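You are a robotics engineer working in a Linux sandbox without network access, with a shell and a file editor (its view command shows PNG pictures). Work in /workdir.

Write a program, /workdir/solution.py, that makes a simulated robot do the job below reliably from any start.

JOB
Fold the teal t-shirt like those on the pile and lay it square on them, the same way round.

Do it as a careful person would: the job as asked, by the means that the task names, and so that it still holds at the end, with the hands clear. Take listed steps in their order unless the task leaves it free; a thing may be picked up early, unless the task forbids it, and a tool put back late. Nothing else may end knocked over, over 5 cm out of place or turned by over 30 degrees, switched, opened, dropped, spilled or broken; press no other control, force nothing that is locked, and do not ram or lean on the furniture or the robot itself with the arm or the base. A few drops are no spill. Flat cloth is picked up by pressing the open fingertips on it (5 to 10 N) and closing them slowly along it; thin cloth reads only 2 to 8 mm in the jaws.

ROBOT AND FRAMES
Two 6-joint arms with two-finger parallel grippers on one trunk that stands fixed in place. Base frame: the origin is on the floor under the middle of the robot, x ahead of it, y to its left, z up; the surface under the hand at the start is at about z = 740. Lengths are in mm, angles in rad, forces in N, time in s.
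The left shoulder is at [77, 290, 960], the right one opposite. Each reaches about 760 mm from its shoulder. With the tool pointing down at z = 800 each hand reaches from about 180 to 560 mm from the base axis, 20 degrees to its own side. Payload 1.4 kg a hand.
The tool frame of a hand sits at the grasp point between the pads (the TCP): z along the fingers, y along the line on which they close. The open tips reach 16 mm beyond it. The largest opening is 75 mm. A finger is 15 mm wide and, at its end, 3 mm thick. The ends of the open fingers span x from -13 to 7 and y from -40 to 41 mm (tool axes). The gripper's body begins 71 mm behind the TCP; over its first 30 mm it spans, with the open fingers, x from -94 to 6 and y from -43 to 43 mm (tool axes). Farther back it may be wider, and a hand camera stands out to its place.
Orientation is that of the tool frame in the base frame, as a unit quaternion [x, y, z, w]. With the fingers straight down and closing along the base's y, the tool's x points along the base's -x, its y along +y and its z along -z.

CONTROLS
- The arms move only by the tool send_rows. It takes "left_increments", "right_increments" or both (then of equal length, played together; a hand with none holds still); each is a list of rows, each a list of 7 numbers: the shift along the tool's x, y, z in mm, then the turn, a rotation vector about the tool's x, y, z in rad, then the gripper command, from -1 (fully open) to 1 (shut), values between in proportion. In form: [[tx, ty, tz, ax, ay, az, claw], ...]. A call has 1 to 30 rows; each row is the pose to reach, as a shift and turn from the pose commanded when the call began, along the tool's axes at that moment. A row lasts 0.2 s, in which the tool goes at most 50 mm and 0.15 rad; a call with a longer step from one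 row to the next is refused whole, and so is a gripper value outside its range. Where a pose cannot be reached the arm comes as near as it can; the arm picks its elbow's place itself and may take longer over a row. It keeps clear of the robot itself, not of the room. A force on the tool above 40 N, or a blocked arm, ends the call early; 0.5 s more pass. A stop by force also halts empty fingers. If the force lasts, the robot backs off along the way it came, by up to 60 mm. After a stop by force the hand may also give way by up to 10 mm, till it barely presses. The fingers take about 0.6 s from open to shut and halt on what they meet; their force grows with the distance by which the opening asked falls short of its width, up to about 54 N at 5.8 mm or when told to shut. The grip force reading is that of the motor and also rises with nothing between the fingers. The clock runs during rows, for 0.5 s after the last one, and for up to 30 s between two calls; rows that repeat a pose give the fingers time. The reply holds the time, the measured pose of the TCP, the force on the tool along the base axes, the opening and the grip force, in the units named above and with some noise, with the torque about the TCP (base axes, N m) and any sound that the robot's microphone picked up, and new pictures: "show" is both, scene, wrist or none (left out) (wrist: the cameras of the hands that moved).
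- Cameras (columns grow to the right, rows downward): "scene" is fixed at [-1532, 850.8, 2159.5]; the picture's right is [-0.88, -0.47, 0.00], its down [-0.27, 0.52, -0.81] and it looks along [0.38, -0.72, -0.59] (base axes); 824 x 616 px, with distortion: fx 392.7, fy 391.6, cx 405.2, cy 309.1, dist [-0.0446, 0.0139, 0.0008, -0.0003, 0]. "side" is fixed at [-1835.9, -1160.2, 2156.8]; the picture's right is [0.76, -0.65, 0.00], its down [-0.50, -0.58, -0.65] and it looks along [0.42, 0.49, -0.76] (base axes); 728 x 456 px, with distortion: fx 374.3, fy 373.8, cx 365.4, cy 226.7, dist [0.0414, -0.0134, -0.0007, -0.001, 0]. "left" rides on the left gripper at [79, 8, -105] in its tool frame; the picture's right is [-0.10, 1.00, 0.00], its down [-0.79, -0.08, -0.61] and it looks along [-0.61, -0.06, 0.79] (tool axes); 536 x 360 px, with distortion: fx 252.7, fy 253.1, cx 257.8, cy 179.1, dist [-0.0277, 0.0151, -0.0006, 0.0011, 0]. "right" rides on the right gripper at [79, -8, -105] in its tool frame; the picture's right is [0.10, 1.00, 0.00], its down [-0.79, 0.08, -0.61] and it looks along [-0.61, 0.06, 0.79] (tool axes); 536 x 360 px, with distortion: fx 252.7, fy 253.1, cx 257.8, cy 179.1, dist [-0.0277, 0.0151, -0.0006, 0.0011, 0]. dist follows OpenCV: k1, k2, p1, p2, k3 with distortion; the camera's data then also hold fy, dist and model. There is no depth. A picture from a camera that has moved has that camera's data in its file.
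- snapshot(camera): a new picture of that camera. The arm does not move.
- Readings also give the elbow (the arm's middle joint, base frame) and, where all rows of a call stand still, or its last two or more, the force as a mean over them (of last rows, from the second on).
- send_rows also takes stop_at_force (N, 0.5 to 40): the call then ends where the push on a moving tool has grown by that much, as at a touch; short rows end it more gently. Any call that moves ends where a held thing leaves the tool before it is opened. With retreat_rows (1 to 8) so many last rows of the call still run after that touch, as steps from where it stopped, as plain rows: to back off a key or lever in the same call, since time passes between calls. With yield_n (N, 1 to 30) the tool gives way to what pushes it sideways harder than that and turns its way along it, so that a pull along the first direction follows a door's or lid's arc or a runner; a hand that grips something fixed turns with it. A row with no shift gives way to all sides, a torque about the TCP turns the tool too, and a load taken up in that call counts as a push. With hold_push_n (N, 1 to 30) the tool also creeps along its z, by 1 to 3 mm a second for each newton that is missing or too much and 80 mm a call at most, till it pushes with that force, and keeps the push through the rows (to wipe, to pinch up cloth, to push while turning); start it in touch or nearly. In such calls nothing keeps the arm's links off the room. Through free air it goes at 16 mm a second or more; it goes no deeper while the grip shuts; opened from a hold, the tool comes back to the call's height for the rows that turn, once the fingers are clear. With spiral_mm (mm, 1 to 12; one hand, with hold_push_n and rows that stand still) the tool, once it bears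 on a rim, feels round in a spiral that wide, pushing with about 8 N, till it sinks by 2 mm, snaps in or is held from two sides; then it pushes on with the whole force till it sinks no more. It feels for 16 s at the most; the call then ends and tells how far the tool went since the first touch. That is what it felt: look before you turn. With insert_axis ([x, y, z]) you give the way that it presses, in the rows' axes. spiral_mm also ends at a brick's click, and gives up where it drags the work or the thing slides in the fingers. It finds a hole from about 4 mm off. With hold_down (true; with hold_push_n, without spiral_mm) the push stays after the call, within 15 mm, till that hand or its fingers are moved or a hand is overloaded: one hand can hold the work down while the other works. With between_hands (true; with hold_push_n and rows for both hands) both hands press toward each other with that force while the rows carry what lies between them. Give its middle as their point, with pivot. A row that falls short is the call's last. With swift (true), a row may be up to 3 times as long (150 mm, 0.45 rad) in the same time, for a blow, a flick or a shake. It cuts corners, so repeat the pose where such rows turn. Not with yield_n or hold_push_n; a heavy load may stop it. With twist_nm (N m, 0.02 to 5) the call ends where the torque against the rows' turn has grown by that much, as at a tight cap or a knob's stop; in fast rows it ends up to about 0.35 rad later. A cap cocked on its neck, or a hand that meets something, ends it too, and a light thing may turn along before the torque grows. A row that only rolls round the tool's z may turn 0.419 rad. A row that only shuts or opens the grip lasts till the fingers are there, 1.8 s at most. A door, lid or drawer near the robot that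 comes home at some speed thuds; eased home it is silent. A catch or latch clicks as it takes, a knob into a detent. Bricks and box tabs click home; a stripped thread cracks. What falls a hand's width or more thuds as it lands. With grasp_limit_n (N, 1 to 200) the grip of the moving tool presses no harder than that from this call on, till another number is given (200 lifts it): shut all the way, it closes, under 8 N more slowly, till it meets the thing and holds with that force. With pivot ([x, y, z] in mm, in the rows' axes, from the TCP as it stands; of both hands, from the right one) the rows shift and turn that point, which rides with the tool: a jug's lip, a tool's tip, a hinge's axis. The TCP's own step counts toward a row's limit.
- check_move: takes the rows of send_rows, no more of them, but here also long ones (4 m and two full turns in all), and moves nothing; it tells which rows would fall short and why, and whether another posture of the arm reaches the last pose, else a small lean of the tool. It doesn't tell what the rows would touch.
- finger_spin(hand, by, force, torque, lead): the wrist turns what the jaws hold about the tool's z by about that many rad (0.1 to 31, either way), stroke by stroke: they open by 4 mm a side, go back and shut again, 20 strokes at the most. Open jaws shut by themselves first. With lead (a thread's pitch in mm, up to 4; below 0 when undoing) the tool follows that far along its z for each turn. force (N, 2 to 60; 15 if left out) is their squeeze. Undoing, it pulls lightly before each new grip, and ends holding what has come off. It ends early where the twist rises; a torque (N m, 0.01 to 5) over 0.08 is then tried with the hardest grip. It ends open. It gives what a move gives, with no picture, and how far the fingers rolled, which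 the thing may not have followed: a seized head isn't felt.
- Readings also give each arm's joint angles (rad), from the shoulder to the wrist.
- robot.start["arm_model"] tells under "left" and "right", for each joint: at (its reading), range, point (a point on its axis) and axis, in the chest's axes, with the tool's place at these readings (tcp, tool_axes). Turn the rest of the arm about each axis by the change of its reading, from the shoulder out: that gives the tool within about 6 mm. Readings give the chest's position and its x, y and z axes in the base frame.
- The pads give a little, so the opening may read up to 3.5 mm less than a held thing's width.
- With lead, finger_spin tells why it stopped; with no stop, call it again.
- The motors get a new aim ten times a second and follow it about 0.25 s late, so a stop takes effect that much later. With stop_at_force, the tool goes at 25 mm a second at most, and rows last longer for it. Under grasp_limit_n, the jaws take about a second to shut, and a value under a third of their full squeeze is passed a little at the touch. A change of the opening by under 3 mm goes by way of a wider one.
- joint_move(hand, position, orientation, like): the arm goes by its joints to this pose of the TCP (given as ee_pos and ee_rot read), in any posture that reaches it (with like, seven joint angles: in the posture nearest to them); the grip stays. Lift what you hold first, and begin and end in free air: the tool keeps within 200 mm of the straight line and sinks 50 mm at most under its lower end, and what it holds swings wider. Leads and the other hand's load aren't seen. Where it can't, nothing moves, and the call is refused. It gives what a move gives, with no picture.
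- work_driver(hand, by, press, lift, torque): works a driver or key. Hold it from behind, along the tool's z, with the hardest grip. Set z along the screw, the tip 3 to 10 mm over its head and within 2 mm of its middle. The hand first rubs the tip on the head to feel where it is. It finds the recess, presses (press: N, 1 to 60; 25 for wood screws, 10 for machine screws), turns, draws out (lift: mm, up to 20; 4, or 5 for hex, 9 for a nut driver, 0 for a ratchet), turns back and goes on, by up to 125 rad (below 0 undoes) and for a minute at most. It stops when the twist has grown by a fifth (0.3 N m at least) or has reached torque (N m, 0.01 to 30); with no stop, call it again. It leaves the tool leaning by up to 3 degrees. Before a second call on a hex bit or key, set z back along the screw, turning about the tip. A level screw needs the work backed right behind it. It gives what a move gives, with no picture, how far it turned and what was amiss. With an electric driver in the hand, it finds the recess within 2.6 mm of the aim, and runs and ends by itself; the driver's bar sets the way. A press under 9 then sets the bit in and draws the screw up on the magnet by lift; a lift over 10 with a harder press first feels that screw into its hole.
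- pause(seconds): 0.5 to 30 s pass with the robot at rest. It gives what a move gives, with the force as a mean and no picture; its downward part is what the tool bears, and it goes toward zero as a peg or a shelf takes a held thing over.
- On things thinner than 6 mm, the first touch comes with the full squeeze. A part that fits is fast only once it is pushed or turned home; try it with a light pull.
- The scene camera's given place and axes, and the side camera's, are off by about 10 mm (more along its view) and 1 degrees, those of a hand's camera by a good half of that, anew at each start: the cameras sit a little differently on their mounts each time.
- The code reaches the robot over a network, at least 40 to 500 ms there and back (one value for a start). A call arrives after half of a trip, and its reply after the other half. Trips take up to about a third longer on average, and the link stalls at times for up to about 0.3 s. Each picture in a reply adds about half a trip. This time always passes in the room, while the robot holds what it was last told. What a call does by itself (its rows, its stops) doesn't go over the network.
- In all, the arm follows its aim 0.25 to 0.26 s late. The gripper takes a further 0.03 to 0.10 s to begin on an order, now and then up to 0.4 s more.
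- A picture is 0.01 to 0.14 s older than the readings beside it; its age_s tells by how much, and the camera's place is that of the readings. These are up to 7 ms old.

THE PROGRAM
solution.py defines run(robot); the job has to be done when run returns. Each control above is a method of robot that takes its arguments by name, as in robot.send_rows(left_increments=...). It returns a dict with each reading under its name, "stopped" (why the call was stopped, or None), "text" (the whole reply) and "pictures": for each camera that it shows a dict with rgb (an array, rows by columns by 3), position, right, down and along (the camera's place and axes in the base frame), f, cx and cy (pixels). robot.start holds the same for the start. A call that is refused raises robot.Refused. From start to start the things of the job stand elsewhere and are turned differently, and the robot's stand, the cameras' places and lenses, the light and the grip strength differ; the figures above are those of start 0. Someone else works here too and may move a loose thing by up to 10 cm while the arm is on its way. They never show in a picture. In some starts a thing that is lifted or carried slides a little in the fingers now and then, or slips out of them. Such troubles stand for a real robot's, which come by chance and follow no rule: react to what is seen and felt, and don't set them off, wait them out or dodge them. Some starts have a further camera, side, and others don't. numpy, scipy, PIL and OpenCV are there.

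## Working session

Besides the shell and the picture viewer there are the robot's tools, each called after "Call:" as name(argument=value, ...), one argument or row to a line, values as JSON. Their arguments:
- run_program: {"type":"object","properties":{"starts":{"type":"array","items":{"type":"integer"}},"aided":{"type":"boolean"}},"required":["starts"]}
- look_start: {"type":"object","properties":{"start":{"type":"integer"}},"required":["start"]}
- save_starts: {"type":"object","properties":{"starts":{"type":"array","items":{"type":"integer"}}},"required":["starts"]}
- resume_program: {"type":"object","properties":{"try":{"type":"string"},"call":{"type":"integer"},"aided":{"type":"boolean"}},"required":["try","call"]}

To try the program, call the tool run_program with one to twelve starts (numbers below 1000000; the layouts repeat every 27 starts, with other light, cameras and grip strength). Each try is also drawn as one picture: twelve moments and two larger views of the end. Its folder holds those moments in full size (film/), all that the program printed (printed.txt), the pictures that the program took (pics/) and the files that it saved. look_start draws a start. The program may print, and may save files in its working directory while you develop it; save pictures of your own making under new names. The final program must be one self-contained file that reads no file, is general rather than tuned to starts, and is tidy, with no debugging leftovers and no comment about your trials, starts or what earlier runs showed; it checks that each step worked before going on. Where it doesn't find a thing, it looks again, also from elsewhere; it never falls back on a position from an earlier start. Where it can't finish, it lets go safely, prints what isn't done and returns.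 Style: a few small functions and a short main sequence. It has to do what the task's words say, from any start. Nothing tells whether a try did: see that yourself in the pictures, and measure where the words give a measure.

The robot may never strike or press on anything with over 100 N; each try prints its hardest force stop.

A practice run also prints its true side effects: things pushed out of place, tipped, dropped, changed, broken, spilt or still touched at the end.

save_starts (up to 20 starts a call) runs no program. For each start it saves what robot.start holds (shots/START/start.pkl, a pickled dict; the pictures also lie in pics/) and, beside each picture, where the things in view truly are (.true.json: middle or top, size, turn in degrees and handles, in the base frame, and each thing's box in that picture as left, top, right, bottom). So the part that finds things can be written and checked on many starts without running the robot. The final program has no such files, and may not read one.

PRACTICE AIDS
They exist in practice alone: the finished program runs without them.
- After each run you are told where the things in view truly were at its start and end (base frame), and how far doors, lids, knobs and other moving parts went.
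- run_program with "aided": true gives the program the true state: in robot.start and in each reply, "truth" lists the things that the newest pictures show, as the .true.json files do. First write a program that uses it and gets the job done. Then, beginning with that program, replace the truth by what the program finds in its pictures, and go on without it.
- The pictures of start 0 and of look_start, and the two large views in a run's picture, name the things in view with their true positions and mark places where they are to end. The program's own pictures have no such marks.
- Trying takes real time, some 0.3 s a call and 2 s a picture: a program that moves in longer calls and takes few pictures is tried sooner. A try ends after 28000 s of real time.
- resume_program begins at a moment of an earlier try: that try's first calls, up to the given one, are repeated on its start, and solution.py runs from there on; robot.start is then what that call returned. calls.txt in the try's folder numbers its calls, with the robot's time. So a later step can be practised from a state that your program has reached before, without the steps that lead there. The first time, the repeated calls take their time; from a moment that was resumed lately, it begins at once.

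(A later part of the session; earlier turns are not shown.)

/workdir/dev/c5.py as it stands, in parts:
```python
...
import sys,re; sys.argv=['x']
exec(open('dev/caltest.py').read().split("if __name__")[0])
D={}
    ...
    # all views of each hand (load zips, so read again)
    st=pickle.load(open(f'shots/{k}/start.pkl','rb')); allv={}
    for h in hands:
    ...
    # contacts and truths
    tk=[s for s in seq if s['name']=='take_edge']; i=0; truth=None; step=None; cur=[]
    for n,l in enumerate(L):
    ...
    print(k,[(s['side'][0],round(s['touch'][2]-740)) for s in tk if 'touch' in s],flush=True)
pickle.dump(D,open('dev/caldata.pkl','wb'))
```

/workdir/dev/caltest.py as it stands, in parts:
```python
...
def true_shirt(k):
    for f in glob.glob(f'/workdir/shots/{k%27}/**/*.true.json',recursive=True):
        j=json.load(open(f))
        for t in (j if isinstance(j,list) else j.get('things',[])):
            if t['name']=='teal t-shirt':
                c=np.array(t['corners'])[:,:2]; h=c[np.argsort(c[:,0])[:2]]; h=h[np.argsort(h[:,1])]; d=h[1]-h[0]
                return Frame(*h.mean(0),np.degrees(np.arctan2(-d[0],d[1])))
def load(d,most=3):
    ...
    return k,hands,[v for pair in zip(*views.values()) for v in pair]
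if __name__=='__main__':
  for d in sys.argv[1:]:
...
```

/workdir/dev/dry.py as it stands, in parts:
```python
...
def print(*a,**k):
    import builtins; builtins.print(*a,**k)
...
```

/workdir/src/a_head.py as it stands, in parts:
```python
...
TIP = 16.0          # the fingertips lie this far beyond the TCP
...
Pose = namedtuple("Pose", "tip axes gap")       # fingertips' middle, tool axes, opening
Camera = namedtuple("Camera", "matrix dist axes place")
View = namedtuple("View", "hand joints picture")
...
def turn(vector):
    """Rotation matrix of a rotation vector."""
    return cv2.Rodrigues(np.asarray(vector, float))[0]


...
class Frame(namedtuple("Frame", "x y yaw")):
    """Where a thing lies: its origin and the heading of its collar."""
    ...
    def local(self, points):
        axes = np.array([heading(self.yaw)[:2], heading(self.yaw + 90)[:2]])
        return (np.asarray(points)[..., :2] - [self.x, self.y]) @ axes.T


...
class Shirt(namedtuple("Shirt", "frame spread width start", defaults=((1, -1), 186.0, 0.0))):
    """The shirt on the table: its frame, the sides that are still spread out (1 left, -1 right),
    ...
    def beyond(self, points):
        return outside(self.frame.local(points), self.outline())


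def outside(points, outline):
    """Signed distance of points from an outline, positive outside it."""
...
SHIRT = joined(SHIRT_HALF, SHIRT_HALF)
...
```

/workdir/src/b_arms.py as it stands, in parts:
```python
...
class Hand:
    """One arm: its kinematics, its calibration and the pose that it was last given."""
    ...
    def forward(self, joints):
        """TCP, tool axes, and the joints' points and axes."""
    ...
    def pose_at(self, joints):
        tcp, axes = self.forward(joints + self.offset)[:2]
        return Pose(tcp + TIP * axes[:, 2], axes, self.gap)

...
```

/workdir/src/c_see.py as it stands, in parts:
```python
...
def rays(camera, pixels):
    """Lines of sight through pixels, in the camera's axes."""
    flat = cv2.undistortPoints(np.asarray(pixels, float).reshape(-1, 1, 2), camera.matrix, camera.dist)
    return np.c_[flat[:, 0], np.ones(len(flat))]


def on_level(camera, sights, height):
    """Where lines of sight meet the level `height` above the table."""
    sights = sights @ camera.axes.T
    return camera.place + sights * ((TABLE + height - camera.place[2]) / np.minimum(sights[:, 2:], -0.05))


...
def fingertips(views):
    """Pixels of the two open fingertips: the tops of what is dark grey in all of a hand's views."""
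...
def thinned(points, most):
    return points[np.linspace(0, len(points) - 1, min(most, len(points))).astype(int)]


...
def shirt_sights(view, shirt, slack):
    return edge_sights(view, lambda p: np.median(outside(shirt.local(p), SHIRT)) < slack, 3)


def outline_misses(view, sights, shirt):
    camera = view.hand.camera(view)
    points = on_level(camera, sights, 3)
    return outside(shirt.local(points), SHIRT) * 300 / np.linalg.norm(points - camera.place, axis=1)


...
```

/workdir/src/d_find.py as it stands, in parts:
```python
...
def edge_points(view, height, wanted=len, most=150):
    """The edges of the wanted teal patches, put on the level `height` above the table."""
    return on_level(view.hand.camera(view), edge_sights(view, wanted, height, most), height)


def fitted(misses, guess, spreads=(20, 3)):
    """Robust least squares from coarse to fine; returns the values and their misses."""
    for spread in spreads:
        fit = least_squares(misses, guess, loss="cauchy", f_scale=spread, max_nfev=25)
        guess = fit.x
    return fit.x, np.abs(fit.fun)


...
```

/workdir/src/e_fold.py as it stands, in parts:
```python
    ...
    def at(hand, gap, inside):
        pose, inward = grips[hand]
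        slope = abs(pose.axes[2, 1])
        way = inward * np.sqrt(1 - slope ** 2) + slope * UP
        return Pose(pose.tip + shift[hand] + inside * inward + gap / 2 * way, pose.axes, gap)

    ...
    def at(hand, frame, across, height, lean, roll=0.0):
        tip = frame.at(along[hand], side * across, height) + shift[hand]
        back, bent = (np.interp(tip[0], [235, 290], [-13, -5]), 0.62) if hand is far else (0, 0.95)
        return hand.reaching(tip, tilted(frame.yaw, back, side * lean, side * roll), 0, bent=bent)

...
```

```bash
cd /workdir && cat > dev/c6.py <<'E'
import sys,re; VAR=sys.argv[1:]; sys.argv=['x']
exec(open('dev/caltest.py').read().split("if __name__")[0])
np.set_printoptions(precision=0,suppress=True,linewidth=220,formatter={'float':lambda x:f'{x:4.0f}'})
D=pickle.load(open('dev/caldata.pkl','rb'))
def cal(hands, views, shirt, tcp_sd=6, w=1.0, sds=(0.045,)*6, mean=(0,0,0)):
    scale = np.r_[sds, [0.01] * 3, [7.0] * 3]
    own = {hand: [v for v in views if v.hand is hand] for hand in hands}
    tips = {hand: rays(hand.camera(own[hand][0]), fingertips(own[hand])) for hand in hands}
    sights = [shirt_sights(view, shirt, 60) for view in views]
    def misses(x, spread):
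        terms = [x[:24]]
        for hand, part in zip(hands, x[:24].reshape(2, 12)):
            hand.offset, hand.mount = np.split(part * scale, 2)
            view = own[hand][-1]
            camera, pose = hand.camera(view), hand.pose_at(view.joints)
            place, ways = (camera.place - pose.tip) @ pose.axes, tips[hand] @ camera.axes.T @ pose.axes
            found = (place - ways * place[2] / ways[:, 2:])[:, :2]
            terms.append(2 * (found - [[2.5, -40.3], [2.5, 40.3]]).ravel())
            terms.append((pose.tip - TIP * pose.axes[:, 2] - hand.forward(view.joints)[0]-mean) / tcp_sd)
        edge = np.concatenate([outline_misses(v, s, Frame(*x[24:])) for v, s in zip(views, sights)])
        return np.concatenate(terms + [w*np.sign(edge) * np.sqrt(np.log1p((edge / spread) ** 2))])
    x = np.r_[np.zeros(24), shirt]
    for spread in (25, 6, 2):
        x = least_squares(misses, x, args=(spread,), max_nfev=10).x
    misses(x, 2); shirt=Frame(*x[24:])
    return shirt, max(np.median(np.abs(outline_misses(v, s, shirt))) for v, s in zip(views, sights))
def tframe(t):
    c=np.array(t['corners'])[:,:2]; h=c[np.argsort(c[:,0])[:2]]; h=h[np.argsort(h[:,1])]; d=h[1]-h[0]
    return Frame(*h.mean(0),np.degrees(np.arctan2(-d[0],d[1])))
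for var in VAR:
  kw=eval(f'dict({var})'); print('==',var); ALL=[];Z=[];FE=[]
  for k,seq in D.items():
    st=pickle.load(open(f'shots/{k}/start.pkl','rb')); H={s:Hand(st,s) for s in ('left','right')}; hands=list(H.values())
    V=[View(H[s['side']],s['joints'],s['pic']) for s in seq]
    fr,miss=cal(hands,V[:6],true_shirt(k),**kw); fe=fr.at(220,0)[:2]-true_shirt(k).at(220,0)[:2]; FE.append(fe)
    first=[i for i,s in enumerate(seq) if s['name']=='take_edge'][0]
    if first>6:
        tf=tframe(seq[first]['truth']); pts=[]
        for v in V[first-2:first]:
            P=edge_points(v,3,lambda p:np.percentile(Shirt(tf).beyond(p),30)<45,300); pts.append(P[v.hand.sign*tf.local(P)[:,1]>-15])
        x,m=fitted(lambda x:Shirt(Frame(*x)).beyond(np.vstack(pts)),list(tf),(15,3)); fr=Frame(*x)
    out=[]
    for i in (first,first+1):
        if seq[i]['name']!='take_edge': continue
        v=V[i]; spot=v.hand.pose_at(v.joints).tip*[1,1,0]+[0,0,743]; P=edge_points(v,3,most=1000); P=thinned(P[np.linalg.norm(P-spot,axis=1)<75],120)
        sh,m=fitted(lambda x:np.r_[Shirt(fr).beyond(P[:,:2]-x),0.5*x],[0.,0.]); out.append(sh); ALL.append(np.r_[sh,i-first])
    z=[]
    for s,v in zip(seq,V):
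        if 'touch' in s:
            old=Camera(*s['cam']); new=v.hand.camera(v); tip=v.hand.pose_at(v.joints).tip
            oldtip=old.place+old.axes@new.axes.T@(tip-new.place)
            z.append(s['touch'][2]-740+tip[2]-oldtip[2])
    Z+=z[:7]
    if len(VAR)<3: print(k,'frame',fe,f'miss {miss:.1f}','shift',*out,'z',np.array(z[:7]),np.degrees(hands[0].offset),np.degrees(hands[1].offset),flush=True)
  A=np.array(ALL); n=np.linalg.norm(A[:,:2],axis=1)
  print('far rms %.1f max %.1f near rms %.1f max %.1f | z mean %.1f sd %.1f | frame rms %.1f'%(np.sqrt((n[A[:,2]==0]**2).mean()),n[A[:,2]==0].max(),np.sqrt((n[A[:,2]==1]**2).mean()),n[A[:,2]==1].max(),np.mean(Z),np.std(Z),np.sqrt((np.array(FE)**2).sum(1).mean())),flush=True)
E
export OMP_NUM_THREADS=1; (timeout 570 python3 dev/c6.py "tcp_sd=6" "tcp_sd=2" > /tmp/a.txt 2>&1 &  timeout 570 python3 dev/c6.py "w=0.3" "w=0.15,tcp_sd=4" > /tmp/b.txt 2>&1; wait); cat /tmp/a.txt /tmp/b.txt
```

```text
== tcp_sd=6
13 frame [ -12   -1] miss 0.6 shift [  11   -1] [  -3   11] z [   7    6    5    5    5    5    6] [   1   -2    3   -1   -0   -2] [   1   -0    2    1    2    1]
15 frame [  -2   -1] miss 0.5 shift [  18   -9] [   2    8] z [  12    4    7    7    5    5    7] [   0   -2    2   -4   -1   -0] [   1   -1    1   -1    2    3]
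16 frame [  -3    2] miss 1.1 shift [  -1   -2] [  -8    2] z [   8   11    8    7    6    7   11] [   1   -2    2   -2    1   -0] [   0   -1    2   -2   -1    1]
19 frame [ -14   -1] miss 0.5 shift [ -12   -3] [  -3   -3] z [   1    1    1    9    6   -2    6] [  -1    1    0    4   -3   -2] [   1   -1    2   -1    0   -2]
20 frame [ -14   -5] miss 0.6 shift [   7   -5] [  -9    7] z [  12    3    5    9    8    6    8] [   0   -2    3   -1   -2    0] [   0   -1    2    2    0    1]
21 frame [ -20    3] miss 0.8 shift [  -8    7] [ -11    5] z [   6    4   10    1    4    7    9] [   1   -1    3   -0    1   -2] [   0   -0    2    3   -2   -0]
22 frame [ -15   -0] miss 0.8 shift [   6   -3] [   1   10] z [   7    4    8    2    6    3    9] [   0   -0    1    1    0    3] [   2   -1    2   -0    3    3]
23 frame [  -4   -3] miss 0.8 shift [  24   -1] [   4   14] z [   9    8    4    9    6    5    6] [   1   -2    3   -4    1   -1] [   1   -0    1    0    2    0]
24 frame [  -6   -7] miss 0.6 shift [   3   -3] [  -8    7] z [   5   -1   -3    5    6    5    4] [   1   -1    2   -1   -0    4] [  -1    1   -0    4   -1    0]
3 frame [  -4   -2] miss 0.6 shift [   6    1] [   1    5] z [   8   11    7    9    6    5   10] [   1   -2    2   -3    1    2] [   0   -1    2   -1    0    0]
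5 frame [  -2   -4] miss 0.7 shift [  26  -17] z [] [   1   -3    4   -7   -0   -1] [  -1    1   -0    3   -1    4]
7 frame [ -21   -2] miss 0.7 shift [   5   -1] [   4   10] z [   4    8   11    3    5    7   10] [   1   -0    1    2    2    1] [  -1   -1    3    2   -3    2]
0 frame [ -14   -2] miss 0.7 shift [  10   -2] [  -1   12] z [   2   -0    4    4    5    5    9] [   1   -1    2    0    1    3] [   0   -0    2    1   -0   -1]
12 frame [  -8    1] miss 0.7 shift [  -1   -2] [  -9    2] z [   6    7    9    3    5    7] [   1   -1    2   -0    1   -2] [  -0   -1    1    1   -1    3]
25 frame [ -11   -1] miss 0.7 shift [  12  -12] [  -6   -4] z [  11    4    5    6    7    5] [   0   -2    3   -2   -1   -1] [   0   -1    2    1    0    3]
far rms 13.9 max 30.6 near rms 10.0 max 14.5 | z mean 6.0 sd 2.9 | frame rms 12.0
== tcp_sd=2
13 frame [  -7    1] miss 0.9 shift [   5   -3] [ -12   -7] z [   5    3    2    3    5    6    3] [   0   -1    2   -1   -0   -3] [   1    1   -1    2    2   -0]
15 frame [  -3    1] miss 0.7 shift [  19   -9] [  -1    5] z [  14    2    5    9    5    5    6] [  -0   -3    3   -4   -1   -0] [   1   -0    0   -0    2    2]
16 frame [  -2    2] miss 1.1 shift [  -2   -2] [  -8    0] z [   7   10    8    7    6    8   11] [   1   -2    2   -2    1   -0] [   0   -1    1   -2   -1    1]
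19 frame [  -5   -2] miss 0.9 shift [ -14   -8] [  -4   -3] z [  -5   -5   -5    9    5   -8    6] [  -1    3   -4    5   -3   -3] [   0   -1    1   -1    0   -1]
20 frame [  -4   -1] miss 1.0 shift [   5   -8] [ -14    4] z [   8   -2   -1    5    8    7    4] [  -1   -1    1   -1   -2   -0] [   1    2   -3    4    1    0]
21 frame [  -5    3] miss 1.1 shift [  -6    7] [  -7   -8] z [  -3   -0    5   -8    5    8    4] [   1    0   -0    1    1   -1] [  -1    3   -3    5   -2   -2]
22 frame [  -6   -0] miss 0.9 shift [   2   -3] [  -3   10] z [   2    1    5   -3    6    4    6] [   0    2   -2    3    0    2] [   1    0   -0    1    3    3]
23 frame [  -4    0] miss 0.9 shift [  23   -0] [   0    7] z [  10    6    2   10    6    5    5] [   1   -3    4   -4    1   -1] [   1    1   -0    1    2   -1]
24 frame [  -0   -0] miss 0.8 shift [   2   -5] [ -17    3] z [   4   -6   -8    2    6    8    0] [  -0   -1    1   -1   -0    3] [  -0    4   -4    6   -0   -0]
3 frame [  -2   -1] miss 0.6 shift [   5    1] [  -1    3] z [   7   10    6    8    5    5    9] [   1   -2    2   -3    1    2] [   0   -1    1   -1    0   -0]
5 frame [  -2    4] miss 1.1 shift [  28  -12] z [] [  -0   -5    6   -8   -0    0] [  -0    3   -4    4   -1    3]
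7 frame [  -7   -0] miss 1.1 shift [  -4   -2] [  -6    6] z [  -3    0    2   -3    6    8    5] [   1    2   -2    4    2    0] [  -1    2   -3    4   -3    1]
0 frame [  -6   -1] miss 1.0 shift [   1   -6] [ -15   -4] z [  -2   -3    0   -0    5    6    7] [   1    1   -1    1    1    3] [   0    1   -1    3   -0   -2]
12 frame [  -2    1] miss 1.1 shift [  -7   -4] [ -16  -11] z [   4    3    5    1    5    8] [   1    0    0    0    1   -1] [  -0    1   -2    2   -1    3]
25 frame [  -5    2] miss 1.0 shift [  12  -10] [ -10   -7] z [  10   -0    1    5    8    7] [  -0   -1    2   -2   -1   -1] [   0    1   -1    2    0    2]
far rms 13.6 max 30.0 near rms 11.8 max 19.7 | z mean 3.9 sd 4.5 | frame rms 4.7
== w=0.3
13 frame [  -6   -0] miss 1.0 shift [   1   -3] [ -14   -8] z [   4    2    1    2    5    6    2] [   1   -0    1   -1   -0   -2] [   1    1   -0    1    2   -0]
15 frame [  -0    0] miss 0.9 shift [  16   -8] [  -3    4] z [  11    3    5    7    5    6    6] [  -0   -1    2   -3   -1    0] [   1   -0    0   -0    2    2]
16 frame [   0    2] miss 1.4 shift [  -2   -3] [  -9   -1] z [   6    9    7    6    7    8   11] [   1   -1    1   -1    1   -0] [  -0   -0    0   -1   -1    1]
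19 frame [  -7   -1] miss 1.0 shift [ -16   -8] [  -4   -3] z [  -1   -1   -1    9    5   -4    7] [  -1    2   -1    4   -2   -2] [   0   -0    1   -0    0   -2]
20 frame [  -7   -2] miss 1.4 shift [   6   -9] [ -12    5] z [   9   -1    1    5    8    7    5] [  -0   -1    1   -0   -2   -0] [   0    1   -1    3    0    1]
21 frame [  -6    3] miss 1.2 shift [  -5    9] [  -7  -10] z [  -1   -1    5   -5    4    8    6] [   1    0    0    1    1   -1] [  -0    2   -1    3   -2   -2]
22 frame [  -7    0] miss 1.2 shift [   2   -3] [  -4    7] z [   4    1    5   -2    6    4    6] [   0    1   -1    2    0    3] [   1    0   -0    0    3    2]
23 frame [  -3   -0] miss 1.4 shift [  19   -4] [  -3   -3] z [   8    6    2    8    6    5    5] [   1   -2    2   -3    1   -1] [   1    0   -0    1    2   -1]
24 frame [  -1   -3] miss 0.9 shift [   5   -6] [ -13    7] z [   3   -3   -5    2    6    6    2] [  -0   -0    0   -1   -0    3] [  -0    2   -2    4   -1    1]
3 frame [  -2   -1] miss 0.7 shift [   6    1] [  -1    3] z [   6   10    5    6    6    6    9] [   0   -1    1   -2    1    2] [   0   -0    1   -1    0   -0]
5 frame [   1    1] miss 1.4 shift [  24  -14] z [] [   0   -3    3   -6   -0   -0] [  -0    2   -2    3   -1    3]
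7 frame [  -9   -0] miss 1.2 shift [  -3   -3] [  -5    7] z [  -0    2    4   -1    6    7    6] [   1    1   -1    3    2    1] [  -1    1   -1    3   -3    2]
0 frame [  -6   -1] miss 1.2 shift [   3   -8] [ -15   -3] z [  -3   -3    1   -1    5    6    7] [   0    1   -0    1    1    3] [   0    1   -0    2   -0   -1]
12 frame [  -3    0] miss 1.1 shift [  -9   -3] [ -16  -14] z [   5    3    5    1    5    7] [   1   -0    1    0    1   -1] [  -1    1   -1    1   -1    2]
25 frame [  -6    1] miss 1.1 shift [  11   -8] [ -10   -7] z [   8   -0    1    2    7    6] [  -0   -0    1   -1   -1   -1] [   0    1   -1    1    0    2]
far rms 12.9 max 27.7 near rms 11.7 max 21.3 | z mean 4.1 sd 3.6 | frame rms 5.3
== w=0.15,tcp_sd=4
13 frame [  -3    2] miss 1.3 shift [  -1   -1] [ -15   -9] z [   4    3    1    2    6    7    3] [   0   -0    0   -0    0   -2] [   1    1   -1    1    2   -1]
15 frame [  -6    2] miss 2.4 shift [  15    1] [  -9   -6] z [  12    3    6    7    5    6    6] [  -0   -1    1   -2   -1    1] [   1   -0    0   -0    1    0]
16 frame [  -3    2] miss 1.1 shift [   0   -1] [  -8   -3] z [   7    9    8    6    7    8   11] [   0   -1    1   -1    0   -1] [  -0   -0    0   -1   -1    0]
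19 frame [  12   -2] miss 4.5 shift [  -9  -29] [  -0    1] z [   1    2    2   10    4   -1   12] [  -0    1   -1    2   -1   -2] [   0   -0    0   -1    0    1]
20 frame [  -0    1] miss 6.8 shift [   1   -8] [ -16    0] z [   8    1    1    4    9   10    7] [  -1   -0    0   -0   -2    1] [   0    1   -1    1    1   -0]
21 frame [   9    2] miss 5.4 shift [  -8   31] [  -5  -10] z [   1    0    5   -1    6   12   12] [   1    1   -0    0    1    1] [   0    1   -1    2   -0   -2]
22 frame [  -2    1] miss 3.6 shift [  -4  -13] [ -13  -10] z [   3    1    4   -2    7    5    6] [   0    1   -1    1    0    2] [   1    1   -0    0    2    2]
23 frame [  -8    0] miss 1.8 shift [  14    5] [  -6   -8] z [   8    6    3    7    5    6    6] [   0   -1    1   -2    1    0] [   1    0   -0    1    2   -2]
24 frame [   3   -1] miss 3.2 shift [   2   -5] [ -11    6] z [   3    2   -3    1    6   10    8] [  -0   -0    0   -1   -0    3] [   0    1   -1    2    0   -1]
3 frame [  -5   -1] miss 1.1 shift [   8    3] [  -0   -0] z [   5    9    5    6    5    6    9] [   0   -1    1   -1    0    2] [   0   -0    0   -0   -0   -1]
5 frame [ -10    3] miss 13.5 shift [  12   17] z [] [  -0   -1    1   -2   -0    2] [  -0    1   -1    2   -1   -1]
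7 frame [   8   -3] miss 8.6 shift [ -16   -4] [  -9   10] z [   0    6    3    1    8   11    8] [   1    1   -1    1    2    1] [  -1    1   -1    1   -1    1]
0 frame [   1   -2] miss 1.4 shift [  -2   -9] [ -18   -5] z [  -3   -2    1   -0    6    8    9] [   0    1   -1    0    1    2] [   0    1   -1    2    0   -1]
12 frame [   1    1] miss 2.1 shift [ -13   -2] [ -15  -17] z [   5    5    5    1    6    8] [   0    0   -0    0    1   -0] [  -0    1   -1    1   -1    1]
25 frame [  -3    3] miss 3.4 shift [   7   -5] [ -12  -11] z [   8    1    2    3    7    7] [  -0   -0    1   -1   -1    0] [   0    1   -1    1    0    1]
far rms 15.9 max 31.9 near rms 14.0 max 22.7 | z mean 5.0 sd 3.5 | frame rms 6.4
```

```bash
cd /workdir && cat > dev/c7.py <<'E'
import sys; KS=[int(a) for a in sys.argv[1:]]; sys.argv=['x']
exec(open('dev/caltest.py').read().split("if __name__")[0])
np.set_printoptions(precision=1,suppress=True,linewidth=220,formatter={'float':lambda x:f'{x:5.1f}'})
TRUE={19:((271,-106),(165,210)),21:((253,-200),(215,130)),24:((246,25),(290,355)),3:((275,-79),(241,252))}
def true_pose(h,j):
    return h.forward(j+h.off2)[0], h.forward(j+h.offset)[1]
def pose_at(self,j):
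    tcp,axes=true_pose(self,j); return Pose(tcp+TIP*axes[:,2],axes,self.gap)
def camera(self, view):
    picture = view.picture
    read_tcp, read_axes = self.forward(view.joints)[:2]
    tcp, axes = true_pose(self,view.joints)
    looks = np.array([picture["right"], picture["down"], picture["along"]]).T
    place = read_axes.T @ (picture["position"] - read_tcp) + self.mount[3:]
    matrix = np.array([[picture["f"], 0, picture["cx"]],[0, picture.get("fy", picture["f"]), picture["cy"]], [0, 0, 1]])
    return Camera(matrix, np.array(picture.get("dist", np.zeros(5)), float), axes @ turn(self.mount[:3]) @ read_axes.T @ looks, tcp + axes @ place)
for k in KS:
  a,b=np.array(TRUE[k],float); d=b-a; fr=Frame(*(a+b)/2,np.degrees(np.arctan2(-d[0],d[1])))
  _,hands,views=load(f'runs/019_start{k}',99)
  own={h:[v for v in views if v.hand is h] for h in hands}; own={h:o[:3]+o[3::2] for h,o in own.items()}
  tips={h:rays(h.camera(own[h][0]),fingertips(own[h][:3])) for h in hands}
  S={h:[thinned(s,40) if len(s) else s for s in (shirt_sights(v,fr,60) for v in own[h])] for h in hands}
  scale=np.r_[[0.06]*6,[0.01]*3,[7.]*3,[0.03]*5]
  for name,free in (('free',1),('fixed',0)):
    cache={}
    def part(hand,xh,f):
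        key=(hand.side,xh.tobytes(),tuple(f))
        if key in cache: return cache[key]
        hand.offset,hand.mount,o2=np.split(xh*scale,[6,12]); hand.off2=np.r_[o2,0]; v=own[hand][2]; c,pose=camera(hand,v),pose_at(hand,v.joints)
        place,ways=(c.place-pose.tip)@pose.axes,tips[hand]@c.axes.T@pose.axes
        found=(place-ways*place[2]/ways[:,2:])[:,:2]; P=[];D=[]
        for v,ss in zip(own[hand],S[hand]):
            if not len(ss): continue
            c=camera(hand,v); p=on_level(c,ss,3); P.append(p); D.append(300/np.linalg.norm(p-c.place,axis=1))
        e=outside(f.local(np.vstack(P)),SHIRT)*np.concatenate(D)
        cache[key]=r=(2*(found-[[2.5,-40.3],[2.5,40.3]]).ravel(),e); return r
    def m(x,spread):
        f=Frame(*(np.array(fr)+free*x[34:37]))
        r=[part(h,x[17*i:17*i+17],f) for i,h in enumerate(hands)]; e=np.concatenate([q[1] for q in r]); m.e=e
        return np.r_[x[:34],x[34:]/30,r[0][0],r[1][0],np.sign(e)*np.sqrt(np.log1p((e/spread)**2))]
    x=np.zeros(37)
    for sp in (25,6,2): x=least_squares(m,x,args=(sp,),max_nfev=10).x
    cache={}; m(x,2)
    print(k,name,'frame',x[34:37],'miss',np.percentile(np.abs(m.e),[50,90]).round(2).tolist())
    for hand in hands:
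        p=pose_at(hand,own[hand][0].joints)
        print('     ',hand.side[0],np.degrees(hand.offset),np.degrees(hand.off2[:5]),np.degrees(hand.mount[:3]),hand.mount[3:],'tcp err',p.tip-TIP*p.axes[:,2]-hand.forward(own[hand][0].joints)[0],flush=True)
E
export OMP_NUM_THREADS=1; (timeout 570 python3 dev/c7.py 19 21 > /tmp/a.txt 2>&1 &  timeout 570 python3 dev/c7.py 24 3 > /tmp/b.txt 2>&1; wait); cat /tmp/a.txt /tmp/b.txt
```

```text
19 free frame [-18.7  -0.2   2.3] miss [0.74, 2.46]
      l [ -2.9   1.7   1.7   1.7  -2.9  -2.7] [ -2.5   2.0  -0.9   7.3  -2.7] [ -0.2  -0.5   0.1] [ -0.1  -0.5  -9.5] tcp err [-22.6  11.9   2.6]
      r [  2.6  -0.2  -0.2  -0.2   0.0  -1.0] [  2.4   0.7  -0.4   1.2   1.2] [  0.1  -0.4  -0.2] [ -2.2  -1.8  -0.3] tcp err [ -9.2   6.3  -1.5]
19 fixed frame [  0.0   0.0   0.0] miss [1.02, 5.17]
      l [ -4.0   1.7   1.7   1.7  -3.1  -5.9] [ -2.4   2.1  -1.2   1.1  -3.7] [ -0.1  -0.5   0.1] [  1.3   0.1 -11.2] tcp err [  1.7   1.2  -3.7]
      r [ -0.3  -0.2  -0.2  -0.2   0.0  -1.7] [  0.5   0.7  -0.5  -0.1   0.8] [  0.1  -0.4  -0.2] [ -2.0  -1.9  -0.6] tcp err [  1.6   1.8  -1.9]
21 free frame [-22.7   0.3  -1.2] miss [0.91, 2.29]
      l [  1.5   0.4   0.4   0.4   1.5  -1.0] [  1.7   0.9  -0.1   3.2   1.2] [ -0.1  -0.1  -0.2] [ -5.3  -4.4  -1.5] tcp err [-14.1  -0.3  -1.3]
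      r [ -1.4   1.7   1.7   1.7  -2.6  -1.8] [ -1.3   1.8  -0.5   6.8  -2.4] [  0.1  -0.2  -0.1] [ 12.9  -0.3 -10.2] tcp err [-21.9 -13.3   0.3]
21 fixed frame [  0.0   0.0   0.0] miss [1.37, 4.24]
      l [ -1.6   0.3   0.3   0.3   1.2  -2.7] [  0.1   0.9  -0.2  -0.3   0.8] [ -0.1   0.1  -0.2] [ -5.0  -4.5  -2.8] tcp err [  2.6   1.4  -4.2]
      r [ -3.5   1.4   1.4   1.4  -2.0  -4.8] [ -0.2   0.9   0.3   0.6   0.2] [ -0.3  -0.2  -0.3] [ 14.2  -1.3 -10.6] tcp err [ -2.7  -3.5  -5.6]
24 free frame [ -8.2 -11.8  -1.9] miss [0.86, 2.32]
      l [  2.3  -0.3  -0.3  -0.3  -0.5   4.5] [  1.9   0.4  -0.2   0.8  -2.0] [  0.0  -0.2  -0.1] [ -1.6   3.0  -1.7] tcp err [ -8.2 -13.5  -0.2]
      r [ -2.2   1.9   1.9   1.9  -1.1  -0.2] [ -3.0   2.3  -0.7   6.4  -1.6] [ -0.5  -0.4  -0.2] [ -7.5  -2.9   2.4] tcp err [-13.6 -21.6  -2.7]
24 fixed frame [  0.0   0.0   0.0] miss [1.22, 4.16]
      l [  0.3  -0.3  -0.3  -0.3  -0.3   4.3] [ -0.2   0.2  -0.2  -0.1  -0.9] [  0.1  -0.1  -0.0] [ -1.5   3.5  -2.2] tcp err [  0.6  -2.1  -0.3]
      r [ -3.6   1.8   1.8   1.8  -1.0  -3.1] [ -1.3   2.7  -0.9   1.3   1.1] [ -0.7  -0.5  -0.4] [ -5.7  -2.9   1.1] tcp err [  3.9 -10.0 -10.6]
3 free frame [  0.4  -6.7  -1.2] miss [0.59, 1.78]
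      l [  1.5  -0.7  -0.7  -0.7   0.6   1.8] [  2.0   0.8  -1.0  -0.6   0.5] [ -0.2  -0.3  -0.7] [ -2.8   0.4  -1.8] tcp err [  3.3 -10.6  -0.6]
      r [ -0.9  -0.1  -0.1  -0.1  -0.1  -0.4] [ -1.1   0.7  -0.4   1.3  -0.4] [ -0.2   0.1  -0.1] [ -1.3  -7.0  -4.7] tcp err [ -0.3  -5.9  -1.0]
3 fixed frame [  0.0   0.0   0.0] miss [0.75, 2.11]
      l [  0.7  -0.7  -0.7  -0.7   0.5   2.2] [  0.7   0.9  -1.3   0.8   1.2] [ -0.3  -0.2  -0.7] [ -3.3   0.1  -1.0] tcp err [  2.2  -1.0   0.4]
      r [ -0.6  -0.2  -0.2  -0.2  -0.1  -1.2] [  0.1   0.5  -0.2  -0.5  -0.2] [ -0.2   0.1  -0.2] [ -0.8  -7.1  -5.3] tcp err [  1.9   2.6  -2.5]
```

```bash
cd /workdir && python3 - <<'E'
s=open('dev/c7.py').read()
s=s.replace("return h.forward(j+h.off2)[0], h.forward(j+h.offset)[1]","t,a=h.forward(j+h.offset)[:2]; return t+h.off2[:3]*600,a")
s=s.replace("np.degrees(hand.off2[:5])","hand.off2[:3]*600").replace("(('free',1),('fixed',0))","(('fixed',0),)")
open('dev/c8.py','w').write(s)
E
export OMP_NUM_THREADS=1; (timeout 570 python3 dev/c8.py 19 21 > /tmp/a.txt 2>&1 &  timeout 570 python3 dev/c8.py 24 3 > /tmp/b.txt 2>&1; wait); cat /tmp/a.txt /tmp/b.txt
```

```text
19 fixed frame [  0.0   0.0   0.0] miss [0.9, 2.7]
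      l [ -1.0   1.0  -1.4   5.7  -2.9  -2.9] [ 18.7   3.0 -10.0] [  0.0  -0.9   0.3] [  2.4  -0.3 -10.9] tcp err [  1.7   7.1  -3.4]
      r [  0.1   0.6   0.6  -1.5   0.3  -1.7] [  0.6   2.7   4.7] [ -0.1  -0.6   0.1] [ -0.2  -2.3  -1.6] tcp err [  3.3   3.0  -2.2]
21 fixed frame [  0.0   0.0   0.0] miss [1.04, 3.09]
      l [  0.0   0.8   1.0  -0.2   1.5  -1.3] [  8.5  -5.6   2.0] [  0.2  -0.4  -0.2] [ -2.6  -4.0  -3.3] tcp err [  5.8   1.0  -5.7]
      r [ -0.6   0.4  -1.3   6.1  -2.4  -2.3] [ 21.2  -0.3 -13.0] [ -0.1  -0.6  -0.2] [ 16.2  -0.4 -11.8] tcp err [  2.5  -9.0  -4.3]
24 fixed frame [  0.0   0.0   0.0] miss [0.96, 2.63]
      l [  0.3   0.3   1.1  -2.0  -0.5   4.1] [ -0.2   3.5   5.8] [ -0.2  -0.1  -0.2] [ -1.6   3.4  -2.1] tcp err [  1.9  -3.3  -1.0]
      r [ -0.7   2.8   0.4   3.0  -1.1  -0.5] [ 20.3  -0.0   7.6] [ -0.8  -0.6  -0.3] [ -4.9  -3.8   0.6] tcp err [  8.1  -8.4  -5.2]
3 fixed frame [  0.0   0.0   0.0] miss [0.75, 2.0]
      l [  0.5   0.4  -1.5  -1.0   0.6   1.6] [ -8.4   0.5  -6.0] [ -0.3  -0.5  -1.0] [ -1.6   0.4  -2.6] tcp err [  1.7  -5.0  -3.0]
      r [  0.1   0.5   0.5  -1.1  -0.1  -0.9] [  3.2   2.1   1.6] [ -0.4  -0.2   0.1] [  0.9  -7.2  -6.2] tcp err [  4.4   3.1  -3.6]
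```

```bash
cd /workdir && python3 - <<'E'
s=open('dev/c6.py').read()
m2=open('dev/c7.py').read(); m2=m2[m2.index('def true_pose'):m2.index('for k in KS')]
s=s.replace("D=pickle.load", m2.replace("return h.forward(j+h.off2)[0], h.forward(j+h.offset)[1]","return h.forward(j+h.off2)[0]+h.sh, h.forward(j+h.offset)[1]")+"Hand.pose_at=pose_at; Hand.camera=camera; Hand.off2=np.zeros(6); Hand.sh=np.zeros(3)\nD=pickle.load")
s=s.replace("mean=(0,0,0)):","mean=(0,0,0),sd2=0.008,sds3=0.01,share=0):").replace("[7.0] * 3]","[7.0] * 3,[sd2]*5,[sds3]*3]").replace("x[:24].reshape(2, 12)","x[:40].reshape(2, 20)").replace("terms = [x[:24]]","terms = [x[:40]]").replace("x[24:]","x[40:]").replace("np.zeros(24)","np.zeros(40)")
s=s.replace("hand.offset, hand.mount = np.split(part * scale, 2)","hand.offset, hand.mount, o2, hand.sh = np.split(part * scale, [6,12,17]); hand.off2=np.r_[o2,0]+share*hand.offset")
s=s.replace("            terms.append((pose.tip - TIP * pose.axes[:, 2] - hand.forward(view.joints)[0]-mean) / tcp_sd)\n","")
s=s.replace("np.degrees(hands[0].offset),np.degrees(hands[1].offset)","*[np.degrees(np.r_[h.offset[0],h.offset[1:4].sum(),h.offset[4:],h.off2[:5]]) for h in hands]")
open('dev/c9.py','w').write(s)
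E
export OMP_NUM_THREADS=1; (timeout 570 python3 dev/c9.py "sd2=0.008,w=0.5" > /tmp/a.txt 2>&1 &  timeout 570 python3 dev/c9.py "sd2=0.003,w=0.3,sds3=3" > /tmp/b.txt 2>&1; wait); cat /tmp/a.txt /tmp/b.txt
```

```text
== sd2=0.008,w=0.5
13 frame [  -6    0] miss 1.1 shift [   3    1] [  -1    0] z [   2    8    6    0    4    9    5] [   0   -0   -0   -2    0    0    0    0   -0] [   0    2    2   -1    0    0    0    0    0]
15 frame [  -3    1] miss 1.1 shift [  11   -1] [  -4    1] z [   7    2    6    1    2    5    5] [  -0   -4   -1    0    0    0   -0   -0   -0] [  -0   -0    2    1    0    0    0    0   -0]
16 frame [  -2    1] miss 1.0 shift [  -3    0] [ -15   -0] z [   4    5    5    3    5    6    8] [   0   -1    0   -1    0    0    0    0   -0] [  -0   -1   -1    1    0    0   -0   -0   -0]
19 frame [  -2   -2] miss 0.9 shift [  -9  -20] [  -7   -3] z [   3    3    3    7    4    1   13] [   0    5   -2   -1    0   -0    0    0   -0] [   1   -1    0   -1    0   -0   -0   -0    0]
20 frame [  -3   -0] miss 1.1 shift [   3   -9] [  -8    3] z [   5    4    5    1    7   11   10] [  -1   -0   -2   -0    0   -0    0    0    0] [   0    4    1    0    0   -0    0    0    0]
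21 frame [  -1    3] miss 1.1 shift [  -6   26] [ -10    4] z [   2    2    7   -0    7   12   12] [  -0    1    1   -1    0    0    0    0    0] [   1    4   -2   -1    0    0    0    0    0]
22 frame [  -5   -0] miss 1.3 shift [  -3  -11] [ -10   -9] z [   6    3    8    1    9    6    6] [  -1    2    1    1    0    0    0    0    0] [  -1    1    3    1    0    0    0    0    0]
23 frame [  -6    0] miss 1.5 shift [  15    7] [   4    1] z [   5   10    5    4    3    7    6] [   0   -3    1   -1    0    0    0   -0   -0] [   1    2    2   -1    0    0    0    0    0]
24 frame [   1    1] miss 0.9 shift [   2   -4] [   0    7] z [   3    7   -1   -0    5   12   11] [  -1   -1   -0    3   -0    0   -0   -0    0] [  -0    5   -0    0   -0    0    0    0    0]
3 frame [  -2   -1] miss 0.6 shift [   3    5] [  -5    2] z [   4    7    4    3    3    5    7] [  -1   -2    1    1    0    0    0   -0   -0] [   0   -1   -0   -0    0    0    0    0   -0]
5 frame [  -3    4] miss 1.3 shift [  20    3] z [] [   0   -6   -1    0    0    0   -0   -0   -0] [  -1    4   -1    2    0    0    0    0   -0]
7 frame [  -4    0] miss 1.1 shift [   2   -7] [   3   11] z [   6    7    4    5   11   10   10] [   0    3    3    1   -0   -0    0    0    0] [  -2    4   -2    1   -0   -0    0    0    0]
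0 frame [  -4   -0] miss 1.3 shift [   9   -4] [   1   12] z [  -0   -0    2    2    7    9   11] [  -1    1    2    2   -0    0    0   -0    0] [   1    3   -0   -1    0    0    1    0    0]
12 frame [  -1    0] miss 1.1 shift [  -4   -1] [  -5   -2] z [   5    8    5    2    6    9] [   0    1    1   -1    0    0    0    0    0] [  -1    2   -1    2    0    0    0    0    0]
25 frame [  -5    2] miss 1.0 shift [  11   -3] [   1    5] z [   5    2    3   -1    5    7] [  -1   -1   -1   -1    0    0    0   -0    0] [  -1    2    1    1    0    0    0    0    0]
far rms 13.1 max 26.8 near rms 8.8 max 15.0 | z mean 5.3 sd 3.2 | frame rms 3.9
== sd2=0.003,w=0.3,sds3=3
13 frame [  -4    1] miss 1.2 shift [   5   -1] [   1   -1] z [   3   10    6    1    5    9    6] [   1    0   -0   -2    0    0    0    0   -0] [   0    2    2   -1    0    0    0    0   -0]
15 frame [  -2    2] miss 1.3 shift [  11    1] [  -6   -2] z [   8    3    6    1    1    6    6] [  -0   -4   -1    0    0    0   -0   -0   -0] [   0   -0    2    0    0    0    0    0   -0]
16 frame [  -1    1] miss 1.1 shift [  -1   -0] [ -14   -2] z [   5    6    5    3    5    7    9] [   1   -1    0   -0    0    0    0    0   -0] [  -0   -1   -1    0    0    0   -0   -0   -0]
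19 frame [  -0   -1] miss 1.1 shift [  -6  -22] [  -7   -3] z [   3    4    4    7    4    1   14] [   1    5   -2   -1    0   -0    0    0   -0] [   1   -1   -0   -1    0   -0   -0   -0   -0]
20 frame [  -2    0] miss 1.1 shift [   3   -9] [  -6    1] z [   5    5    5    2    7   12   11] [  -1   -0   -2    0    0   -0    0    0   -0] [   0    4    1    0    0   -0    0    0   -0]
21 frame [   0    3] miss 1.7 shift [  -3   29] [  -8    5] z [   3    3    8    2    7   14   15] [  -0    1    1   -1    0    0    0    0    0] [   1    5   -2   -1    0    0    0    0   -0]
22 frame [  -3    0] miss 1.4 shift [  -3  -13] [ -10  -10] z [   7    4    9    2   10    6    7] [  -1    2    1    1    0    0    0    0    0] [  -1    1    3    1    0    0    0    0    0]
23 frame [  -5    1] miss 1.9 shift [  13    7] [   6   -1] z [   6   12    6    4    3    8    7] [   0   -3    1   -1    0    0    0   -0   -0] [   1    2    2   -1    0    0    0    0    0]
24 frame [   2    2] miss 1.1 shift [   0   -4] [   2    6] z [   3    9    1    0    5   13   13] [  -1   -1   -0    2   -0   -0   -0   -0    0] [   0    5   -0    0   -0    0    0    0    0]
3 frame [  -2   -1] miss 0.7 shift [   3    5] [  -4   -0] z [   4    8    4    3    3    5    8] [  -1   -2    0    1    0    0   -0   -0   -0] [   0   -1   -0   -0    0    0    0    0   -0]
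5 frame [  -2    4] miss 1.7 shift [  17    6] z [] [  -0   -6   -1    0   -0    0   -0   -0   -0] [  -1    4   -1    2    0    0    0    0   -0]
7 frame [  -1    0] miss 1.2 shift [  -1   -7] [   3   11] z [   6    9    5    6   13   12   11] [   0    3    3    1   -0   -0    0    0    0] [  -1    3   -2    2   -0   -0    0    0    0]
0 frame [  -2   -1] miss 1.4 shift [   8   -4] [   3   11] z [   0    2    4    3    7   11   14] [  -1    1    2    1    0    0    0   -0    0] [   1    3   -0   -1    0    0    0    0   -0]
12 frame [  -0    1] miss 1.3 shift [  -3   -2] [  -3   -4] z [   7    9    6    2    7    9] [   0    1    1   -1    0    0    0    0   -0] [  -1    2   -1    1    0    0    0   -0    0]
25 frame [  -4    2] miss 1.1 shift [  13   -4] [   3    4] z [   5    4    4    0    5    8] [  -1   -1   -1   -1    0    0    0   -0   -0] [  -1    2    1    1    0    0    0    0   -0]
far rms 13.5 max 29.1 near rms 8.7 max 14.1 | z mean 6.1 sd 3.5 | frame rms 3.0
```

```bash
cd /workdir && python3 - <<'E'
s=open('dev/c9.py').read()
s=s.replace("        edge = np.concatenate([outline_misses(v, s, Frame","            v0=own[hand][0]; terms.append((true_pose(hand,v0.joints)[0]-hand.forward(v0.joints)[0])/tcp_sd)\n        edge = np.concatenate([outline_misses(v, s, Frame")
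s=s.replace("*[np.degrees(np.r_[h.offset[0],h.offset[1:4].sum(),h.offset[4:],h.off2[:5]]) for h in hands]","*[np.r_[np.degrees(h.offset),h.sh] for h in hands]")
open('dev/c9.py','w').write(s)
E
export OMP_NUM_THREADS=1; (timeout 570 python3 dev/c9.py "sd2=1e-6,share=1,w=0.5,sds3=25,sds=(.012,.012,.012,.06,.06,.06),tcp_sd=4" > /tmp/a.txt 2>&1 &  timeout 570 python3 dev/c9.py "sd2=1e-6,share=1,w=0.5,sds3=25,sds=(.005,.006,.006,.06,.06,.06),tcp_sd=4" > /tmp/b.txt 2>&1; wait); cat /tmp/a.txt /tmp/b.txt
```

```text
== sd2=1e-6,share=1,w=0.5,sds3=25,sds=(.012,.012,.012,.06,.06,.06),tcp_sd=4
13 frame [  -4    1] miss 0.8 shift [   0   -2] [ -10   -6] z [   3    5    5    1    4    4    5] [   0   -0    0    0   -0   -3    2   -0   -3] [   0   -0    0    2    2   -1    6    8   -3]
15 frame [  -3    2] miss 0.9 shift [   9   -7] [  -2    3] z [   8    3    6    3    5    5    6] [   0   -0   -0   -3   -1    0   -9    4   -1] [   0   -0    0    0    2    1   -1    6   -1]
16 frame [  -1    1] miss 1.3 shift [  -3   -4] [ -11    0] z [   4    8    6    3    6    8    9] [   0   -0    0   -1    1   -1   -4   -1   -1] [   0   -0    0   -1   -1    1   -1   -4   -1]
19 frame [  -0   -5] miss 0.6 shift [  -4   -6] [  -4    1] z [   2    3    3    8    4   -0    6] [   0    0    0    4   -3   -2   20    3   -3] [   0   -0    0   -0    0   -1   -1   -3   -0]
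20 frame [  -2    1] miss 0.8 shift [   1   -8] [  -8    6] z [   7    2    5    4    8    5    7] [   0   -0    0    0   -2    1    3    9   -1] [   0   -0    0    3    0    1   13    5   -2]
21 frame [  -2    5] miss 0.9 shift [  -4   11] [ -12    3] z [   5    1    7   -0    4    7    8] [   0   -0    0    1    1   -1    6    0   -3] [   1    0    0    4   -2   -1   20   -2   -3]
22 frame [  -6   -1] miss 0.9 shift [   9   -5] [  -2    6] z [   7    3    7    1    5    3    7] [   0   -0    0    2    0    2   10   -2   -3] [   0   -0    0    1    3    2    0    6   -2]
23 frame [  -4    2] miss 0.9 shift [   8   -3] [  -3   -5] z [   4    7    4    3    6    4    6] [   0   -0   -0   -3    1   -1  -12    0   -1] [   0   -0    0    1    2   -2    3    8   -2]
24 frame [  -1    4] miss 0.5 shift [  -1   -5] [  -2    7] z [   3    3    1    1    6    4    6] [   0   -0    0   -1   -0    4   -3    7   -0] [   0    0    0    5   -1    0   18    5   -4]
3 frame [  -2    0] miss 0.8 shift [   2   -0] [  -2    1] z [   4    9    4    4    5    5    8] [   0   -0    0   -2    1    2   -5    1   -1] [   0   -0    0   -0    0   -0   -0    0   -1]
5 frame [  -3    7] miss 0.8 shift [  10   -7] z [] [   0   -0   -0   -5   -0    1  -21    6   -1] [   0   -0    0    4   -1    3   15    5   -5]
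7 frame [  -5    0] miss 0.7 shift [   7   -3] [   3   12] z [   3    5    8    2    5    6    8] [   0    0    0    3    2    1   10   -5   -2] [   0   -0    0    4   -3    3   18   -6   -4]
0 frame [  -4    2] miss 0.8 shift [   9   -3] [  -2   10] z [   0   -1    3    2    4    4    9] [   0   -0    0    1    1    3    5   -0   -2] [   0    0    0    3   -0   -2   10    3   -4]
12 frame [  -0   -0] miss 0.8 shift [  -5   -2] [ -10   -2] z [   5    6    7    1    4    6] [   0   -0    0    1    1   -1    3   -2   -3] [   0    0    0    1   -1    3    9   -5   -1]
25 frame [  -5    2] miss 0.8 shift [   5   -9] [  -6   -6] z [   7    2    5    2    7    4] [   0   -0    0   -1   -1   -0   -2    4   -2] [   0   -0    0    2    0    2    8    3   -4]
far rms 8.3 max 11.7 near rms 8.9 max 12.2 | z mean 4.7 sd 2.3 | frame rms 4.4
== sd2=1e-6,share=1,w=0.5,sds3=25,sds=(.005,.006,.006,.06,.06,.06),tcp_sd=4
13 frame [  -4    1] miss 0.8 shift [   1   -2] [ -11   -7] z [   3    5    4    1    4    4    5] [   0   -0    0    0   -0   -3    0   -2   -2] [   0   -0    0    2    2   -1    5   10   -3]
15 frame [  -3    2] miss 0.9 shift [   9   -7] [  -3    2] z [   7    2    5    3    5    5    6] [   0   -0   -0   -3   -1   -0  -10    3    1] [   0   -0    0    0    2    1   -3    7   -0]
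16 frame [  -1    2] miss 1.3 shift [  -2   -4] [ -11   -1] z [   4    8    6    3    6    8    9] [   0   -0    0   -1    1   -1   -5   -3    0] [   0   -0    0   -1   -1    1   -2   -2    0]
19 frame [  -0   -5] miss 0.6 shift [  -4   -5] [  -5   -0] z [   2    3    3    8    4   -0    5] [   0    0    0    5   -3   -2   20    1   -4] [   0   -0   -0   -0    0   -1   -1   -2    0]
20 frame [  -2    1] miss 0.9 shift [   1   -8] [  -8    6] z [   7    2    4    3    8    5    7] [   0   -0    0   -0   -2    0    2    7   -0] [   0   -0    0    3    0    0   11    7   -2]
21 frame [  -2    5] miss 1.0 shift [  -3   11] [ -13    4] z [   5    1    7    0    4    6    8] [   0   -0    0    1    1   -1    6   -2   -3] [   0    0    0    5   -2   -1   19    1   -5]
22 frame [  -6   -1] miss 1.0 shift [  10   -5] [  -3    5] z [   7    2    6    1    5    3    7] [   0   -0    0    2    0    2    9   -2   -3] [   0   -0    0    1    3    2   -0    7   -2]
23 frame [  -4    2] miss 0.9 shift [   8   -2] [  -3   -6] z [   4    7    4    2    6    4    6] [   0   -0   -0   -3    1   -1  -13   -1    1] [   0   -0    0    1    2   -2    2   10   -2]
24 frame [  -1    4] miss 0.5 shift [  -1   -5] [  -2    7] z [   3    3    1    1    6    3    6] [   0   -0    0   -1   -0    4   -3    7    0] [   0    0    0    5   -1    0   18    6   -6]
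3 frame [  -2    0] miss 0.8 shift [   3   -0] [  -3   -1] z [   3    9    4    4    6    6    8] [   0   -0    0   -2    1    1   -6   -1    1] [   0   -0    0   -0    0   -1   -2    2    0]
5 frame [  -3    7] miss 0.8 shift [   9   -6] z [] [   0   -0   -0   -6   -0    1  -22    6    1] [   0   -0    0    4   -1    3   15    5   -5]
7 frame [  -5    1] miss 0.7 shift [   8   -3] [   2   11] z [   3    5    8    2    5    6    8] [   0    0    0    3    2    0   10   -6   -2] [   0   -0    0    4   -3    3   17   -6   -4]
0 frame [  -4    2] miss 0.9 shift [  10   -3] [  -3    9] z [   0   -1    3    2    4    4    9] [   0   -0    0    1    1    3    5   -1   -2] [   0    0    0    3   -0   -2   10    5   -5]
12 frame [  -1    0] miss 0.9 shift [  -5   -4] [ -11  -10] z [   4    6    8    1    4    6] [   0   -0    0    1    1   -1    2   -4   -2] [   0    0    0    2   -1    3    8   -3   -2]
25 frame [  -5    3] miss 0.8 shift [   5   -9] [  -6   -6] z [   7    2    4    2    7    4] [   0   -0    0   -1   -1   -0   -3    3   -2] [   0   -0    0    2    0    2    7    4   -4]
far rms 8.3 max 11.5 near rms 9.5 max 14.8 | z mean 4.6 sd 2.3 | frame rms 4.5
```

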